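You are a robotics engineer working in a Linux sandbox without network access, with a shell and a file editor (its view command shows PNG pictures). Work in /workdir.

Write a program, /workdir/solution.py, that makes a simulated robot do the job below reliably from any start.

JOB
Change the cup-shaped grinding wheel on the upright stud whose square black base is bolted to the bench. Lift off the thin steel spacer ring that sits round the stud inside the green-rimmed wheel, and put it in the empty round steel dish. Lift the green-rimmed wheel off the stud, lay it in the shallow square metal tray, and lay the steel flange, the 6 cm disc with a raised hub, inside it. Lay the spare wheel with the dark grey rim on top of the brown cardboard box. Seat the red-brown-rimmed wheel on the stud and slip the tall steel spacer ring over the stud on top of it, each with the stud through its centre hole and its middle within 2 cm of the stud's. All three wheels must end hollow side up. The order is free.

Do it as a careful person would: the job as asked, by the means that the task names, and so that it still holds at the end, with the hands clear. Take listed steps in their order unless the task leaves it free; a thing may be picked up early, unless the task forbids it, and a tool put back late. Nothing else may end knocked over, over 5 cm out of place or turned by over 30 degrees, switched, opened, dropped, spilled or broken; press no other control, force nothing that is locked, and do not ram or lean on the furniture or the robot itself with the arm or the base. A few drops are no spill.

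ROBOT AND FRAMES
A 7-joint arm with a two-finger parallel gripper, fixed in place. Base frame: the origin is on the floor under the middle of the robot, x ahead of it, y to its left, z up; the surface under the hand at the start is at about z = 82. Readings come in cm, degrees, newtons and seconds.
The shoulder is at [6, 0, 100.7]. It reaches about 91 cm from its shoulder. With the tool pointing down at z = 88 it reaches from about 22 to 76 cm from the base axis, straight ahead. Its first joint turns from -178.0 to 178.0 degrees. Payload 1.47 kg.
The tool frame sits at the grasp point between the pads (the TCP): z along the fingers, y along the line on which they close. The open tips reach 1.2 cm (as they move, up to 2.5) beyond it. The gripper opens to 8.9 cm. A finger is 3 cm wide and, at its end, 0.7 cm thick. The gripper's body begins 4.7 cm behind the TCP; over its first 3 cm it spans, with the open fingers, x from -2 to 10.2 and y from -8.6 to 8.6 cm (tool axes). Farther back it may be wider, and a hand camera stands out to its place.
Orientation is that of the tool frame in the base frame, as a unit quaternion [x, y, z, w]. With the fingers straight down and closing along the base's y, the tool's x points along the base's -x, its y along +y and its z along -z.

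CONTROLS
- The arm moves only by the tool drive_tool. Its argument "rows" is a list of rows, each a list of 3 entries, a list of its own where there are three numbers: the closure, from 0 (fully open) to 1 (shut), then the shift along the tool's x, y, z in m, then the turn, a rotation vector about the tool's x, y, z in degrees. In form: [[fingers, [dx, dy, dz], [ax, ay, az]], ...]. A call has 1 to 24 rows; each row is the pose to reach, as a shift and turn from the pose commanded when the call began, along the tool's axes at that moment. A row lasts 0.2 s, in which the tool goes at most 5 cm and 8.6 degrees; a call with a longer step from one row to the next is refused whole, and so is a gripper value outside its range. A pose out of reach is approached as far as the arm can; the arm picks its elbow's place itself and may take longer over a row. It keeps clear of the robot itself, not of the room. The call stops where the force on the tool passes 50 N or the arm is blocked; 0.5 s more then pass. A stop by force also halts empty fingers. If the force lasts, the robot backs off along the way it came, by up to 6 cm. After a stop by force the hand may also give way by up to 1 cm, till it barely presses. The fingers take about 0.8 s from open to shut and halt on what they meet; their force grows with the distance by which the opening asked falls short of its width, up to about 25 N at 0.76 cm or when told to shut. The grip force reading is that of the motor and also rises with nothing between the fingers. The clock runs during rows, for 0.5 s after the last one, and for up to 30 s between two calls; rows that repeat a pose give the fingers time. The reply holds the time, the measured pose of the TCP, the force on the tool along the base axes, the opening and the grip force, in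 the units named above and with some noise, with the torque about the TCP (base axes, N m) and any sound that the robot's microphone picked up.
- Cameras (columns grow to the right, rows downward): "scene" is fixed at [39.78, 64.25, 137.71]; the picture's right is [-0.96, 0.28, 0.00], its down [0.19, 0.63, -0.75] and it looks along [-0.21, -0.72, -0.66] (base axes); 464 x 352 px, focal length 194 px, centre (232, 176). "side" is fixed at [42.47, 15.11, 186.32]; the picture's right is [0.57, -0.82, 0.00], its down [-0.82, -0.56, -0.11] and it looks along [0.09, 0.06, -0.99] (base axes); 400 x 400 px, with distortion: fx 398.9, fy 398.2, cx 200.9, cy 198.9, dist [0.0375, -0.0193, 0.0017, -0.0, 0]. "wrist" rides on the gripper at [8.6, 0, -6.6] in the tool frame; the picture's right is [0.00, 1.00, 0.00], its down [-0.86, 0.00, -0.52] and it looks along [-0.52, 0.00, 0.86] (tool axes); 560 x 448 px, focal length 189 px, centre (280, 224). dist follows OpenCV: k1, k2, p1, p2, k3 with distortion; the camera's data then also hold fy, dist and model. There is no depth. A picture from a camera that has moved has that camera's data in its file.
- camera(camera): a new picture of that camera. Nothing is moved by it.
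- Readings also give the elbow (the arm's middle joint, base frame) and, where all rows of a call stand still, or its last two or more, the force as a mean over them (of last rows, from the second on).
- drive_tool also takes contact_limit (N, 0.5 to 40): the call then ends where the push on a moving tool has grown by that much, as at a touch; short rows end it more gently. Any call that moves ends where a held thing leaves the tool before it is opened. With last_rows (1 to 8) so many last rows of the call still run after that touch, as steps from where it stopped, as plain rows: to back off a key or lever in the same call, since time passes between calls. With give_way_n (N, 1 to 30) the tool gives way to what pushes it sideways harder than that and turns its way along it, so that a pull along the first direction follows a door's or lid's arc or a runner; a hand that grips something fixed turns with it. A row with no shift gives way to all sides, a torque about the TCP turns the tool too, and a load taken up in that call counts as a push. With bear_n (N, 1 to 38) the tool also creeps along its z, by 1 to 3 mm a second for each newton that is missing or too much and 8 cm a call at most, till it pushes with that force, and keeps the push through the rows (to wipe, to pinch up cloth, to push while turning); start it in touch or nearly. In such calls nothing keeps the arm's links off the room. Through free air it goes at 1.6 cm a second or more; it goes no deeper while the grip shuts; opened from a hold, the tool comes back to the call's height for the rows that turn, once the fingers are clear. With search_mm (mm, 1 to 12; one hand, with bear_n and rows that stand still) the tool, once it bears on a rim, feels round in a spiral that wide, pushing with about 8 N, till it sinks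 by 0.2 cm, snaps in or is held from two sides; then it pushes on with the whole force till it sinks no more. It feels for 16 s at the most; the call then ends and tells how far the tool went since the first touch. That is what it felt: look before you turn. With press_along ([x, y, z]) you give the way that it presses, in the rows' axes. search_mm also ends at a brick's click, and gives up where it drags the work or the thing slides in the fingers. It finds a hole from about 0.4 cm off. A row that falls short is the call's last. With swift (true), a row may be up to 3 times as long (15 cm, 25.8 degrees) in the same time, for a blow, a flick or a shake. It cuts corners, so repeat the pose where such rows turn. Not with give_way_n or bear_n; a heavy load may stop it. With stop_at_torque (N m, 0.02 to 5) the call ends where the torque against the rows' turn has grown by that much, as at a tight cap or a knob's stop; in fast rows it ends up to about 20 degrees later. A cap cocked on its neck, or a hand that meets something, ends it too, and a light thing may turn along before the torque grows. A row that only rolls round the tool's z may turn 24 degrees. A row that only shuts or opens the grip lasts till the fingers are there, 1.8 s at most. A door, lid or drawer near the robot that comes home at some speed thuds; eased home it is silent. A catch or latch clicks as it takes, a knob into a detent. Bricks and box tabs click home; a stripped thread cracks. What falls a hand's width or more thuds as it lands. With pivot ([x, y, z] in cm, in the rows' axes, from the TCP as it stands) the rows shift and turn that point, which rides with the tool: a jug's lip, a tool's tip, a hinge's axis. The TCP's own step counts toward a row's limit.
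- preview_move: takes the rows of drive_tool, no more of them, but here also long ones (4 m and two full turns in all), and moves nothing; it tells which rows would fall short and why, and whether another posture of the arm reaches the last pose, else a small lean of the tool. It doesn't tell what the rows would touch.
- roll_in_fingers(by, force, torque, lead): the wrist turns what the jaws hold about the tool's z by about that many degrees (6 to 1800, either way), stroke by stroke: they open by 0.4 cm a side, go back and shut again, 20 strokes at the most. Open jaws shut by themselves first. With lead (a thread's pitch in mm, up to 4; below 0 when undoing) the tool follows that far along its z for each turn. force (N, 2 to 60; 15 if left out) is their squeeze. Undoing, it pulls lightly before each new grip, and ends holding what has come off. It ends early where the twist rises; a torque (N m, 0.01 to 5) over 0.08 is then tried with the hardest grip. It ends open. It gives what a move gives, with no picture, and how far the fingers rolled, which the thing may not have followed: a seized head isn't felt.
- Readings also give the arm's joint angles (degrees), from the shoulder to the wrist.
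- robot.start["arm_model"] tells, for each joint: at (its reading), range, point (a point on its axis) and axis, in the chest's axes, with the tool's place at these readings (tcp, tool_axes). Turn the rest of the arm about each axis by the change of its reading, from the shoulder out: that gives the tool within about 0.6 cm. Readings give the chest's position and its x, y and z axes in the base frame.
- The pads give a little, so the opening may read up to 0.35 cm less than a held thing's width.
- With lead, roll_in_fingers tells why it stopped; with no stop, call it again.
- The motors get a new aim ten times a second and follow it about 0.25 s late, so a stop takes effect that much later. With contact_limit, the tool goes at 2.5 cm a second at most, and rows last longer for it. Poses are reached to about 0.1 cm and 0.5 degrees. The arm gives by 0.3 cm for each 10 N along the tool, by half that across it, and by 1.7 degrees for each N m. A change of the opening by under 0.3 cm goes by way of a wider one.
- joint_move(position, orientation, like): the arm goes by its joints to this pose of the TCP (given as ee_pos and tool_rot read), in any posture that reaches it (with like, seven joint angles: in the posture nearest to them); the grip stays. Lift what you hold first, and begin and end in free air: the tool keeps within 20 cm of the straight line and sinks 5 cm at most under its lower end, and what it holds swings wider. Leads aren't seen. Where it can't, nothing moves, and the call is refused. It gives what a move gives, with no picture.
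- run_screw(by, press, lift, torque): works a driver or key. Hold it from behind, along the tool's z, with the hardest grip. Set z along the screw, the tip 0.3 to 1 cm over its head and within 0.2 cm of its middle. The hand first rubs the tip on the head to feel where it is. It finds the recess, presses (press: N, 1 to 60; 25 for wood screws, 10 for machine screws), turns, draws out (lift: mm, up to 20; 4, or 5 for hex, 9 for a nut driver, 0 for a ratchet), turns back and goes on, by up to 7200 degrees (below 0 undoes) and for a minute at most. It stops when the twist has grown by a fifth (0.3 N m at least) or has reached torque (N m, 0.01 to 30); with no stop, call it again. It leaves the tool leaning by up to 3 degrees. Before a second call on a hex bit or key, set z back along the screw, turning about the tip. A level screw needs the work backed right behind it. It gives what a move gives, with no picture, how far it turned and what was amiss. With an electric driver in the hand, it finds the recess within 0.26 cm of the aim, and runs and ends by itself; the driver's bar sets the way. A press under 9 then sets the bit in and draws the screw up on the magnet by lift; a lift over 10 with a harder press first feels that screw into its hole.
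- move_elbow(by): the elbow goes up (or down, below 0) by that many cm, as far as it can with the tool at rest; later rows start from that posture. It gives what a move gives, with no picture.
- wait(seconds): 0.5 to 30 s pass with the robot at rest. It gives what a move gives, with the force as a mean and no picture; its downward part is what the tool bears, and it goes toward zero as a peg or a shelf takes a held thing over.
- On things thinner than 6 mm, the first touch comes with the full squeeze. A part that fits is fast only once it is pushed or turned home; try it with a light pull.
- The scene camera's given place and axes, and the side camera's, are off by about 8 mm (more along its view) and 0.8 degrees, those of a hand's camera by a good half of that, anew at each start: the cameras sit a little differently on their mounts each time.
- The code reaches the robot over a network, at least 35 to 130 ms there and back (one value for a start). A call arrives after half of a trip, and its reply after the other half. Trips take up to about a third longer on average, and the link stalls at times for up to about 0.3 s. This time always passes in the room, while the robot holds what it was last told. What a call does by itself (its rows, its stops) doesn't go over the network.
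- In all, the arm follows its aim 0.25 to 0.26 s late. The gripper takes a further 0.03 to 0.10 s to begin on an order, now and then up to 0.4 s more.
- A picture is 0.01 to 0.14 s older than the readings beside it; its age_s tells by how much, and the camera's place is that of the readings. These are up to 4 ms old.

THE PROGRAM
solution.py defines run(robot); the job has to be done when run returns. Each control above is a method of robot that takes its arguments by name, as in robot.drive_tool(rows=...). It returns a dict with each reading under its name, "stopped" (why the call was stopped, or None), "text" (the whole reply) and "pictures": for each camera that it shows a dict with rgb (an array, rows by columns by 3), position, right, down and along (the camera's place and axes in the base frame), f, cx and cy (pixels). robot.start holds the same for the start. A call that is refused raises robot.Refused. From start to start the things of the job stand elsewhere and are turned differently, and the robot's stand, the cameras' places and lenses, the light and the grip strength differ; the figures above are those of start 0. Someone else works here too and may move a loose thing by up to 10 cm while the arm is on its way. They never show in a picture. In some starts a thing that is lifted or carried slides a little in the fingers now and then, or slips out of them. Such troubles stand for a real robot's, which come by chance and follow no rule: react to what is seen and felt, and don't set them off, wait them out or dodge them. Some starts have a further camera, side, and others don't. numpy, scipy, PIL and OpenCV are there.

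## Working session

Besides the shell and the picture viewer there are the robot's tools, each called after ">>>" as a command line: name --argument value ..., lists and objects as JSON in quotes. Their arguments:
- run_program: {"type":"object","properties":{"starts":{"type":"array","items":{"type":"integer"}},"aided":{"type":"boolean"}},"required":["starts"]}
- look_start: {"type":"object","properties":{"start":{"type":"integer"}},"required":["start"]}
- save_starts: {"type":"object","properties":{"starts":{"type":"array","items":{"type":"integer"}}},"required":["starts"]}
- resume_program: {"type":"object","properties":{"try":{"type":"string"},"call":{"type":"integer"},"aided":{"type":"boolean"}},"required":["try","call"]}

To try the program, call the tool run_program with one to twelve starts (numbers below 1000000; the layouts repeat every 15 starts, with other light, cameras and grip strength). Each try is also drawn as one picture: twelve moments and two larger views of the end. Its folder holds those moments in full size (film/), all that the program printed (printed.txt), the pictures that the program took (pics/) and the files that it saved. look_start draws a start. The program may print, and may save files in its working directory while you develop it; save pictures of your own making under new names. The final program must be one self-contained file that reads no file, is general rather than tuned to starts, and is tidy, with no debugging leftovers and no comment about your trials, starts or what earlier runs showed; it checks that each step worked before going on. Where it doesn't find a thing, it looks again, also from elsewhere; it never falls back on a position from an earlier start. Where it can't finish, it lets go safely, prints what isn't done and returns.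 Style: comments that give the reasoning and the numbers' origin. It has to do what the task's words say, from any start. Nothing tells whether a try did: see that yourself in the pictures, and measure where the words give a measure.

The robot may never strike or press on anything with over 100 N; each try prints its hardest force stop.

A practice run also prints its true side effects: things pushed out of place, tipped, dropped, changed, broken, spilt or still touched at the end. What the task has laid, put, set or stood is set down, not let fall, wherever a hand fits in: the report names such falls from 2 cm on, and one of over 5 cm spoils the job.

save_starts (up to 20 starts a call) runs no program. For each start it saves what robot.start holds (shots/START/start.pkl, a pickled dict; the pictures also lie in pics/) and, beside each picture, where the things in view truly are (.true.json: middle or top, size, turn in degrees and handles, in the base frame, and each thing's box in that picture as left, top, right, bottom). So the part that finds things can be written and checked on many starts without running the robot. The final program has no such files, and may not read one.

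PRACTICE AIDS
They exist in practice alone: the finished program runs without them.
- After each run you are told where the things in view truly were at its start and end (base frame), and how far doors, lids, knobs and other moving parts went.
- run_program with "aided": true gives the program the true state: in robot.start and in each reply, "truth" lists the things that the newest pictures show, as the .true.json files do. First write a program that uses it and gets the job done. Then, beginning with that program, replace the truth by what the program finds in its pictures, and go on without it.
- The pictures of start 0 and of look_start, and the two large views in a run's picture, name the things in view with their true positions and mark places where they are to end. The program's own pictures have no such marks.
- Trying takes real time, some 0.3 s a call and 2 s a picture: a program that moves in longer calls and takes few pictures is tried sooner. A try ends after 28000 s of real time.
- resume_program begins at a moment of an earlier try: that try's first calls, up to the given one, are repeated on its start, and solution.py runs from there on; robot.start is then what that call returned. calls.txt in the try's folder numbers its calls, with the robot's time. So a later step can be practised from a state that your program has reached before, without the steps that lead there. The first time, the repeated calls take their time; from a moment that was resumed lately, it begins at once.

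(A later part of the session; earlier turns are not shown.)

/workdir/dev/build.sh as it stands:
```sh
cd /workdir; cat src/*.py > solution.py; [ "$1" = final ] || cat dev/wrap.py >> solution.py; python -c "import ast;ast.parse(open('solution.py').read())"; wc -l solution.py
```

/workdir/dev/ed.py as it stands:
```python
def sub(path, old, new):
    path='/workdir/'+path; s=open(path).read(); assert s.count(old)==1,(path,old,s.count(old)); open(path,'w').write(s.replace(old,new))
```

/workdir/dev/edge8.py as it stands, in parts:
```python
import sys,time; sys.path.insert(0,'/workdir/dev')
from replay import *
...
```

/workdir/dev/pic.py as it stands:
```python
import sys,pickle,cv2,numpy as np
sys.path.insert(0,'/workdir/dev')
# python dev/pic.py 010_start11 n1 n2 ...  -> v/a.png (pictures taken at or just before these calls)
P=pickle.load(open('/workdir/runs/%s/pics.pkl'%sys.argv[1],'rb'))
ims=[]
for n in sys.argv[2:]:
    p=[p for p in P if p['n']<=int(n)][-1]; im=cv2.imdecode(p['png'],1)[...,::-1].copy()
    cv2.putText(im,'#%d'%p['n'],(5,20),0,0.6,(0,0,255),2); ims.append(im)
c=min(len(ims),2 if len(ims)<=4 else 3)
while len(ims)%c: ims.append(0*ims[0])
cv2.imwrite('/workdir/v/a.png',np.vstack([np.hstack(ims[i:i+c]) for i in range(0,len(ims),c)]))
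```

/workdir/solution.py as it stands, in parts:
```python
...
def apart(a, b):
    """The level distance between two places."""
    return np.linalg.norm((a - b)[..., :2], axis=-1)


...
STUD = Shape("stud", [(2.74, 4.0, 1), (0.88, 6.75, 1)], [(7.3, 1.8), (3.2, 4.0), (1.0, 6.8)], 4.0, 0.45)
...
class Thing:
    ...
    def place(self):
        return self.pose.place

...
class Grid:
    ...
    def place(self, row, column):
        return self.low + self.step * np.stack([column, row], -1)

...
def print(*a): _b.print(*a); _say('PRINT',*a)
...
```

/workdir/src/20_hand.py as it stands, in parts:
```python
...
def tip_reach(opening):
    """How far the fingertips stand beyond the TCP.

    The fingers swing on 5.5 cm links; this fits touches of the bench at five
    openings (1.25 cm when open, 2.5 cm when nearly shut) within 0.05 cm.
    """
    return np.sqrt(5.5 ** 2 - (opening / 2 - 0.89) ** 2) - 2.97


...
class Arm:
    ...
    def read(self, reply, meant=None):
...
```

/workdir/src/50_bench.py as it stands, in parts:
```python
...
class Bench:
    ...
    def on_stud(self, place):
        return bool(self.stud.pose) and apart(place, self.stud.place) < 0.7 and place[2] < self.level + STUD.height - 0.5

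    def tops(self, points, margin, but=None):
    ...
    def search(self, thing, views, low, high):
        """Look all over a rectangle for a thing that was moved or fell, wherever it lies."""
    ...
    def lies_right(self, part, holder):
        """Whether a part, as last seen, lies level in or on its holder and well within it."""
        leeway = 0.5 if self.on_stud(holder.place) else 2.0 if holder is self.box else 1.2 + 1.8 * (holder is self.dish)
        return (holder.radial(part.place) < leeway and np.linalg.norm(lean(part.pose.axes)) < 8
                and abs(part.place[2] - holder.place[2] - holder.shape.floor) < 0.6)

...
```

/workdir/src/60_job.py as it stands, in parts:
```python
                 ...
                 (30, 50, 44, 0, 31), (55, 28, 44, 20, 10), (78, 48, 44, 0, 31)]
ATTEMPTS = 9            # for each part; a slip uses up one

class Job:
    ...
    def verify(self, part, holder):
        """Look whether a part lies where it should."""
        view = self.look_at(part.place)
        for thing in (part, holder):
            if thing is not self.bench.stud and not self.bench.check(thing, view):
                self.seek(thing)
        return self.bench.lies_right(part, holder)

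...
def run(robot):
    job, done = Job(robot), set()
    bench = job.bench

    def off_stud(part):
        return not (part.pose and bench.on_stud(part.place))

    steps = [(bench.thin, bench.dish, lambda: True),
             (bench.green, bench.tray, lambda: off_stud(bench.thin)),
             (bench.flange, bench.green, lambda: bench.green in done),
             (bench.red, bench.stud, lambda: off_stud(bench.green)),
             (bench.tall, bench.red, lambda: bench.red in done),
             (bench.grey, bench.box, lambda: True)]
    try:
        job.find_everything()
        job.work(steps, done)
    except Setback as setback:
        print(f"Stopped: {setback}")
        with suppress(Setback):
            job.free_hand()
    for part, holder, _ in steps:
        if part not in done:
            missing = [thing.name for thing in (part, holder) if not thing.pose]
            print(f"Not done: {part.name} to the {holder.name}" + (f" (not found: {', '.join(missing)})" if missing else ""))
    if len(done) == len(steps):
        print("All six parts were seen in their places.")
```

```bash
cd /workdir && grep -v "dev \[\|wait 0\|   text" runs/024_start24/log.txt | sed -n '/> pick tall/,/> put tall/p' | cut -c1-215 | head -70; grep -v "dev \[\|wait 0\|   text" runs/024_start26/log.txt | sed -n '/tall ring: it slipped/,/> put tall/p' | cut -c1-215 | head -60
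```

```text
> pick tall ring red-brown-rimmed wheel
< plan_hold tall ring red-brown-rimmed wheel tilt 28 side 0 turn 0 cpu 0.7
  #153 drive 8  t 268.7 [83.76, 13.42, 94.37] F [0.2, 1.4, 0.0] w 4.97 
  #154 move_ 0 {'by': 30} t 269.7 [83.77, 13.38, 94.43] F [0.0, 0.6, 0.8] w 4.97 
  #156 pic 33
< check tall ring True 0.84 [84.72 13.25 81.98] err [ 0.02 -0.15 -0.02] tilt 0 cpu 0.1
  #157 drive 14 {'contact_limit': 5} t 274.9 [84.09, 12.89, 87.51] F [-0.1, -0.3, -0.2] w 4.97 
  #159 pic 34
< check tall ring False 0.04 [84.37 12.91 81.98] err [ 4.37 -7.29 -0.02] tilt 0 cpu 0.1
< still_there tall ring False 0.01 cpu 0.1
PRINT tall ring: it isn't to be seen where it was
> free_hand
> let_go
  #160 drive 1  t 277.5 [84.09, 12.88, 87.53] F [-0.4, -0.2, -0.8] w 5.86 
  #161 drive 7 {'contact_limit': 20} t 279.6 [84.06, 12.89, 90.74] F [-0.3, -0.1, -0.2] w 5.86 
  #162 drive 1  t 281.1 [84.07, 12.9, 90.73] F [-0.1, -0.6, 0.6] w 0.0 
> seek tall ring
> seek_nearby tall ring
  #163 drive 2  t 282.3 [84.13, 12.92, 94.5] F [-1.5, 0.2, 0.3] w 0.0 
  #164 drive 11  t 285.3 [75.68, 24.27, 94.18] F [-0.1, -0.6, 0.0] w 0.0 
  #165 move_ 0 {'by': 30} t 286.5 [75.66, 24.32, 94.19] F [-0.2, 0.2, 0.2] w 0.0 
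  #167 pic 35
  #168 drive 11  t 291.1 [76.06, 11.74, 97.34] F [-0.2, 0.0, 0.2] w 0.0 
  #170 pic 36
  #171 drive 11  t 295.8 [79.62, -0.17, 94.4] F [-0.3, -0.8, 0.0] w 0.0 
  #172 move_ 0 {'by': 30} t 296.8 [79.63, -0.17, 94.36] F [-0.3, -0.1, 0.6] w 0.0 
  #174 pic 37
< choose tall ring True (array([80.03, 20.05, 81.98]), array([-0.,  0.,  0.]), 'err [ 0.03 -0.15 -0.02] tilt 0') | [(0.84, [80.0, 20.0, 82.0]), (0.84, [80.0, 20.0, 82.0]), (0.8, [80.0, 20.0, 81.9]), (0.8, [80.0, 20.
> pick tall ring red-brown-rimmed wheel
< plan_hold tall ring red-brown-rimmed wheel tilt 24 side 0 turn 30 cpu 0.5
  #175 drive 6  t 302.1 [79.57, 19.4, 94.19] F [0.3, 0.0, -0.4] w 5.0 
  #176 move_ 0 {'by': 30} t 303.1 [79.44, 19.61, 94.19] F [-0.8, 0.0, 0.3] w 5.0 
  #178 pic 38
< check tall ring True 0.72 [80.11 20.09 81.98] err [ 0.11 -0.11 -0.02] tilt 0 cpu 0.1
  #179 drive 14 {'contact_limit': 5} t 308.1 [79.83, 19.55, 87.85] F [0.0, 0.4, 0.5] w 5.0 
  #181 pic 39
< check tall ring True 0.68 [80.1  20.09 81.98] err [ 0.1  -0.11 -0.02] tilt 0 cpu 0.1
  #182 drive 1  t 310.5 [79.69, 19.63, 87.67] F [-0.2, 0.1, -0.1] w 5.0 
  #183 drive 13 {'contact_limit': 3} t 312.8 [79.69, 19.63, 86.65] F [0.0, -0.4, 1.1] w 5.0 stopped in row 8: the force on the tool changed by as much as was aske
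PRINT tall ring: the fingers can't get down beside it
> free_hand
> let_go
  #184 drive 1  t 313.9 [79.57, 19.69, 86.65] F [-0.2, -0.3, 0.3] w 5.88 
  #185 drive 7 {'contact_limit': 20} t 315.9 [79.71, 19.66, 89.95] F [0.6, -0.7, 0.1] w 5.88 
  #186 drive 1  t 317.4 [79.74, 19.63, 89.96] F [0.0, 0.5, -0.1] w 0.01 
> pick tall ring red-brown-rimmed wheel
< plan_hold tall ring red-brown-rimmed wheel tilt 24 side 0 turn 0 cpu 0.8
  #187 drive 3  t 319.6 [79.6, 19.82, 94.31] F [0.8, -1.1, -0.2] w 5.01 
  #188 drive 5  t 321.5 [79.51, 19.93, 94.17] F [0.1, -0.6, -0.1] w 5.01 
  #190 pic 40
< check tall ring True 0.80 [80.07 20.09 81.98] err [ 0.07 -0.11 -0.02] tilt 0 cpu 0.1
  #191 drive 14 {'contact_limit': 5} t 326.5 [79.4, 19.81, 87.62] F [0.4, 0.1, -1.2] w 5.01 
  #193 pic 41
< check tall ring True 0.66 [80.11 20.06 81.98] err [ 0.11 -0.14 -0.02] tilt 0 cpu 0.1
  #194 drive 1  t 329.0 [79.47, 19.96, 87.6] F [0.0, 0.0, 1.1] w 5.01 
  #195 drive 12 {'contact_limit': 3} t 331.7 [79.52, 19.9, 86.49] F [-0.7, -0.5, 1.7] w 5.01 stopped in row 9: the force on the tool changed by as much as was aske
PRINT tall ring: the fingers can't get down beside it
> free_hand
> let_go
  #196 drive 1  t 332.8 [79.52, 19.88, 86.46] F [0.2, -0.3, -0.4] w 5.93 
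  #197 drive 7 {'contact_limit': 20} t 334.8 [79.41, 19.98, 89.73] F [0.5, -0.8, 0.4] w 5.93 
  #198 drive 1  t 336.3 [79.43, 19.98, 89.75] F [-0.5, -0.4, 0.0] w 0.0 
> pick tall ring red-brown-rimmed wheel
< plan_hold tall ring red-brown-rimmed wheel tilt 28 side 0 turn 45 cpu 0.5
  #199 drive 3  t 338.2 [79.49, 20.02, 94.23] F [0.1, 0.1, 0.3] w 5.02 
  #200 drive 8  t 340.5 [79.69, 19.43, 94.24] F [0.6, 0.0, 0.1] w 5.02 
  #201 move_ 0 {'by': 30} t 341.5 [79.68, 19.34, 94.23] F [-0.6, -0.5, -0.3] w 5.02 
  #203 pic 42
< check tall ring True 0.80 [80.09 20.1  81.98] err [ 0.09 -0.1  -0.02] tilt 0 cpu 0.1
  #204 drive 14 {'contact_limit': 5} t 346.5 [79.83, 19.52, 87.65] F [-0.2, 0.0, -0.3] w 5.02 
PRINT tall ring: it slipped out of the fingers
> free_hand
> let_go
  #331 drive 1  t 549.5 [76.35, 15.46, 94.61] F [-0.3, 0.3, -0.1] w 1.0 
  #332 drive 7 {'contact_limit': 20} t 551.5 [76.38, 15.41, 97.9] F [0.1, -0.2, -1.0] w 1.0 
  #333 drive 1  t 552.5 [76.37, 15.42, 97.89] F [-0.1, 0.1, -0.5] w 0.0 
> seek tall ring
> seek_nearby tall ring
  #334 drive 6  t 554.5 [66.97, 25.99, 94.46] F [0.3, -0.5, -1.0] w 0.0 
  #336 pic 67
  #337 drive 12  t 559.0 [69.49, 13.77, 98.13] F [-0.2, 0.0, 0.4] w 0.0 
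  #339 pic 68
  #340 drive 12  t 563.5 [72.26, 1.59, 94.48] F [0.2, -0.4, 1.1] w 0.0 
  #342 pic 69
< choose tall ring True (array([79.72, 17.45, 82.04]), array([-0.,  0.,  0.]), 'err [ 0.02 -0.05  0.04] tilt 0') | [(0.77, [79.7, 17.4, 82.0]), (0.77, [79.7, 17.4, 82.0]), (0.74, [79.7, 17.4, 81.9]), (0.74, [79.7, 1
> pick tall ring red-brown-rimmed wheel
< plan_hold tall ring red-brown-rimmed wheel tilt 20 side 0 turn 30 cpu 0.6
  #343 drive 6  t 569.2 [79.24, 17.03, 94.32] F [-0.3, -0.6, -0.1] w 5.07 
  #344 move_ 0 {'by': 30} t 570.1 [79.24, 17.03, 94.31] F [0.7, 0.6, -0.3] w 5.07 
  #346 pic 70
< check tall ring True 0.81 [79.78 17.49 82.04] err [ 0.08 -0.01  0.04] tilt 0 cpu 0.1
  #347 drive 14 {'contact_limit': 5} t 574.9 [79.5, 17.09, 87.73] F [-0.1, 0.2, -0.2] w 5.03 
  #349 pic 71
< check tall ring True 0.66 [79.81 17.49 82.04] err [ 0.11 -0.01  0.04] tilt 0 cpu 0.1
  #350 drive 1  t 577.1 [79.48, 17.09, 87.73] F [1.8, -0.5, 0.3] w 5.03 
  #351 drive 13 {'contact_limit': 3} t 580.4 [79.43, 17.07, 85.81] F [-1.0, -0.2, 0.5] w 5.03 stopped in row 13: the force on the tool changed by as much as was ask
PRINT tall ring: the fingers can't get down beside it
> free_hand
> let_go
  #352 drive 1  t 581.4 [79.43, 17.08, 85.8] F [0.3, -0.1, 1.3] w 5.94 
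  #353 drive 7 {'contact_limit': 20} t 583.4 [79.47, 17.1, 89.11] F [-0.1, -0.6, -0.1] w 5.94 
  #354 drive 1  t 584.8 [79.48, 17.1, 89.13] F [-0.7, 0.0, -0.4] w 0.01 
> pick tall ring red-brown-rimmed wheel
< plan_hold tall ring red-brown-rimmed wheel tilt 20 side 0 turn -30 cpu 0.8
  #355 drive 3  t 586.7 [79.39, 17.02, 94.26] F [0.3, -0.1, -0.3] w 5.0 
  #356 drive 10  t 589.5 [79.24, 17.69, 94.21] F [0.5, 0.2, 0.3] w 5.03 
  #357 move_ 0 {'by': 30} t 590.4 [79.26, 17.68, 94.22] F [0.0, 0.8, 1.0] w 5.03 
  #359 pic 72
< check tall ring True 0.83 [79.78 17.46 82.04] err [ 0.08 -0.04  0.04] tilt 0 cpu 0.1
  #360 drive 14 {'contact_limit': 5} t 595.2 [79.28, 17.66, 87.68] F [-0.7, -0.3, -0.6] w 5.03 
  #362 pic 73
< check tall ring True 0.63 [79.81 17.44 82.04] err [ 0.11 -0.06  0.04] tilt 0 cpu 0.1
  #363 drive 1  t 597.4 [79.28, 17.64, 87.69] F [0.5, 0.5, 0.8] w 5.0 
  #364 drive 13 {'contact_limit': 3} t 600.6 [79.26, 17.54, 85.22] F [0.2, 1.0, 0.9] w 5.0 
  #365 drive 1  t 602.3 [79.26, 17.55, 85.25] F [0.6, 0.0, -0.3] w 3.55 
  #366 drive 7 {'contact_limit': 20} t 605.0 [79.27, 17.51, 88.56] F [-0.1, 0.0, -1.8] w 3.55 
> put tall ring red-brown-rimmed wheel
```

```bash
cd /workdir && python dev/pic.py 024_start24 170 181 193 206; cp v/a.png v/b.png; python dev/pic.py 024_start26 87 112 349 362; python - <<'EOF'
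import cv2,numpy as np
a=cv2.imread('/workdir/v/a.png'); b=cv2.imread('/workdir/v/b.png')
cv2.imwrite('/workdir/v/c.png',cv2.resize(np.hstack([b,a]),None,fx=0.8,fy=0.8,interpolation=cv2.INTER_AREA))
EOF
```

```text
(no output)
```

View /workdir/v/c.png

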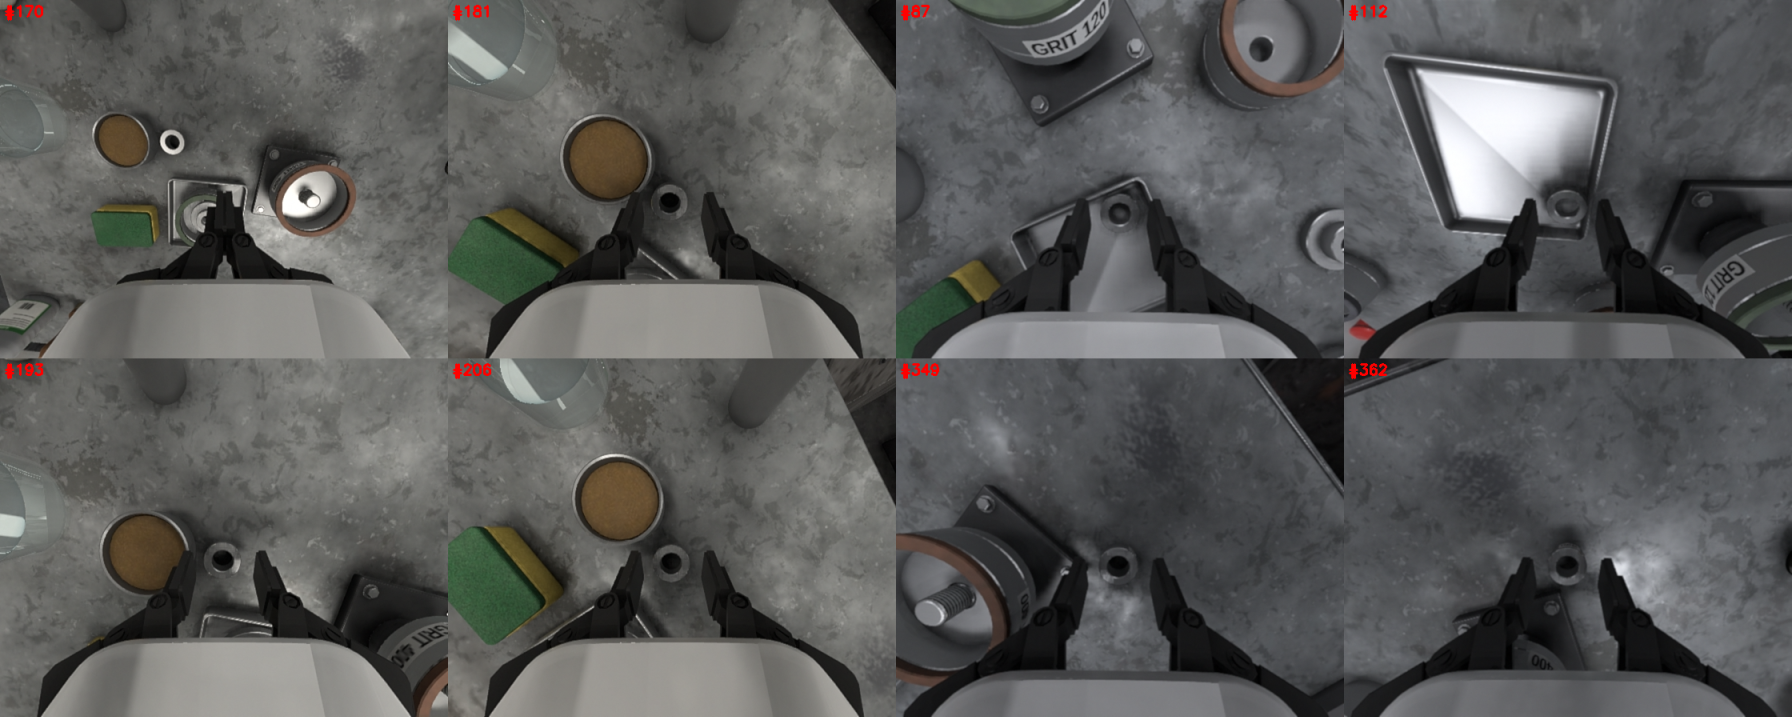

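```bash
cd /workdir && python - <<'EOF'
import sys; sys.path.insert(0,'/workdir/dev')
from ed import sub
sub('src/60_job.py','''ATTEMPTS = 9            # for each part; a slip uses up one''','''ATTEMPTS = 14           # for each part; a slip uses up one, a tight corner a few''')
sub('src/60_job.py','''        """Look whether a part lies where it should."""
''','''        """Look whether a part lies where it should."""
        if not (part.pose and holder.pose):
            return False
''')
sub('src/20_hand.py','''    The fingers swing on 5.5 cm links; this fits touches of the bench at five
    openings (1.25 cm when open, 2.5 cm when nearly shut) within 0.05 cm.
''','''    The fingers swing on 5.5 cm links, which gives the described 1.2 cm when
    they are open and 2.5 cm when they are nearly shut.
''')
sub('src/50_bench.py','''        return bool(self.stud.pose) and apart(place, self.stud.place) < 0.7 and place[2] < self.level + STUD.height - 0.5
''','''        return (bool(self.stud.pose) and apart(place, self.stud.place) < 0.7
                and place[2] < self.level + STUD.height - 0.5)
''')
sub('src/50_bench.py','''        leeway = 0.5 if self.on_stud(holder.place) else 2.0 if holder is self.box else 1.2 + 1.8 * (holder is self.dish)
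''','''        # The play that the part has in the holder, and 0.3 cm for the camera; on the box, a third of the way out.
        leeway = 0.5 if self.on_stud(holder.place) else {self.box: 2.0, self.dish: 3.0}.get(holder, 1.2)
''')
sub('src/60_job.py','''            missing = [thing.name for thing in (part, holder) if not thing.pose]
            print(f"Not done: {part.name} to the {holder.name}" + (f" (not found: {', '.join(missing)})" if missing else ""))
''','''            missing = "".join(f"; the {thing.name} wasn't found" for thing in (part, holder) if not thing.pose)
            print(f"Not done: {part.name} to the {holder.name}{missing}")
''')
EOF
sh dev/build.sh final; awk 'length>120{print FILENAME":"FNR": "length}' solution.py
python - <<'EOF'
import ast,re,collections
src=open('/workdir/solution.py').read(); t=ast.parse(src)
names=[n.name for n in ast.walk(t) if isinstance(n,(ast.FunctionDef,ast.ClassDef))]+[x.id for n in t.body if isinstance(n,ast.Assign) for x in ast.walk(n.targets[0]) if isinstance(x,ast.Name)]+[a.asname or a.name for n in t.body if isinstance(n,(ast.Import,ast.ImportFrom)) for a in n.names]
for n in names:
    if len(re.findall(r'\b'+n+r'\b',src))<2: print('unused',n)
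for f in ast.walk(t):
    if isinstance(f,ast.FunctionDef):
        st={x.id for x in ast.walk(f) if isinstance(x,ast.Name) and isinstance(x.ctx,ast.Store)}|{a.arg for a in f.args.args}
        ld={x.id for x in ast.walk(f) if isinstance(x,ast.Name) and isinstance(x.ctx,ast.Load)}
        if st-ld-{'_','self'}: print(f.name,st-ld-{'_','self'})
print([l for l in src.split('\n') if re.search(r'truth|open\(|pickle|start\b|trial|\brun\b',l)])
EOF
```

```text
1340 solution.py
unused __matmul__
['        self.read(robot.start)', '        start = self.aim', '        first, last = (np.degrees(np.arctan2(p.axes[0, 1], -p.axes[1, 1])) for p in (start, target))', '        by_joint = azimuth(start.place) - self.joints[6]', '        tipping = turn_vector(turn(-last * UP) @ target.axes @ start.axes.T @ turn(first * UP))', '        shift = target.place - start.place', '            yield [Pose(start.place + t * shift + t * (1 - t) * bow,', '                        turn((first + t * (last - first)) * UP) @ turn(t * tipping) @ turn(-first * UP) @ start.axes)', '    """A rectangle of the bench, in cells; rows run along y, columns along x."""', '        against each other, and would in the end run into their limits.  Undoing', 'def run(robot):']
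```

```bash
cd /workdir && python - <<'EOF'
import sys; sys.path.insert(0,'/workdir/dev')
from ed import sub
sub('src/50_bench.py','''        # The play that the part has in the holder, and 0.3 cm for the camera; on the box, a third of the way out.
''','''        # A little over the play that a part has in its holder; on the box, a third of the way to the edge.
''')
EOF
sh dev/build.sh final; md5sum solution.py; tail -30 solution.py
```

```text
1340 solution.py
9a217ec21951cbb20d850e475d323e00  solution.py
            if not busy:
                break


def run(robot):
    job, done = Job(robot), set()
    bench = job.bench

    def off_stud(part):
        return not (part.pose and bench.on_stud(part.place))

    steps = [(bench.thin, bench.dish, lambda: True),
             (bench.green, bench.tray, lambda: off_stud(bench.thin)),
             (bench.flange, bench.green, lambda: bench.green in done),
             (bench.red, bench.stud, lambda: off_stud(bench.green)),
             (bench.tall, bench.red, lambda: bench.red in done),
             (bench.grey, bench.box, lambda: True)]
    try:
        job.find_everything()
        job.work(steps, done)
    except Setback as setback:
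        print(f"Stopped: {setback}")
        with suppress(Setback):
            job.free_hand()
    for part, holder, _ in steps:
        if part not in done:
            missing = "".join(f"; the {thing.name} wasn't found" for thing in (part, holder) if not thing.pose)
            print(f"Not done: {part.name} to the {holder.name}{missing}")
    if len(done) == len(steps):
        print("All six parts were seen in their places.")
```

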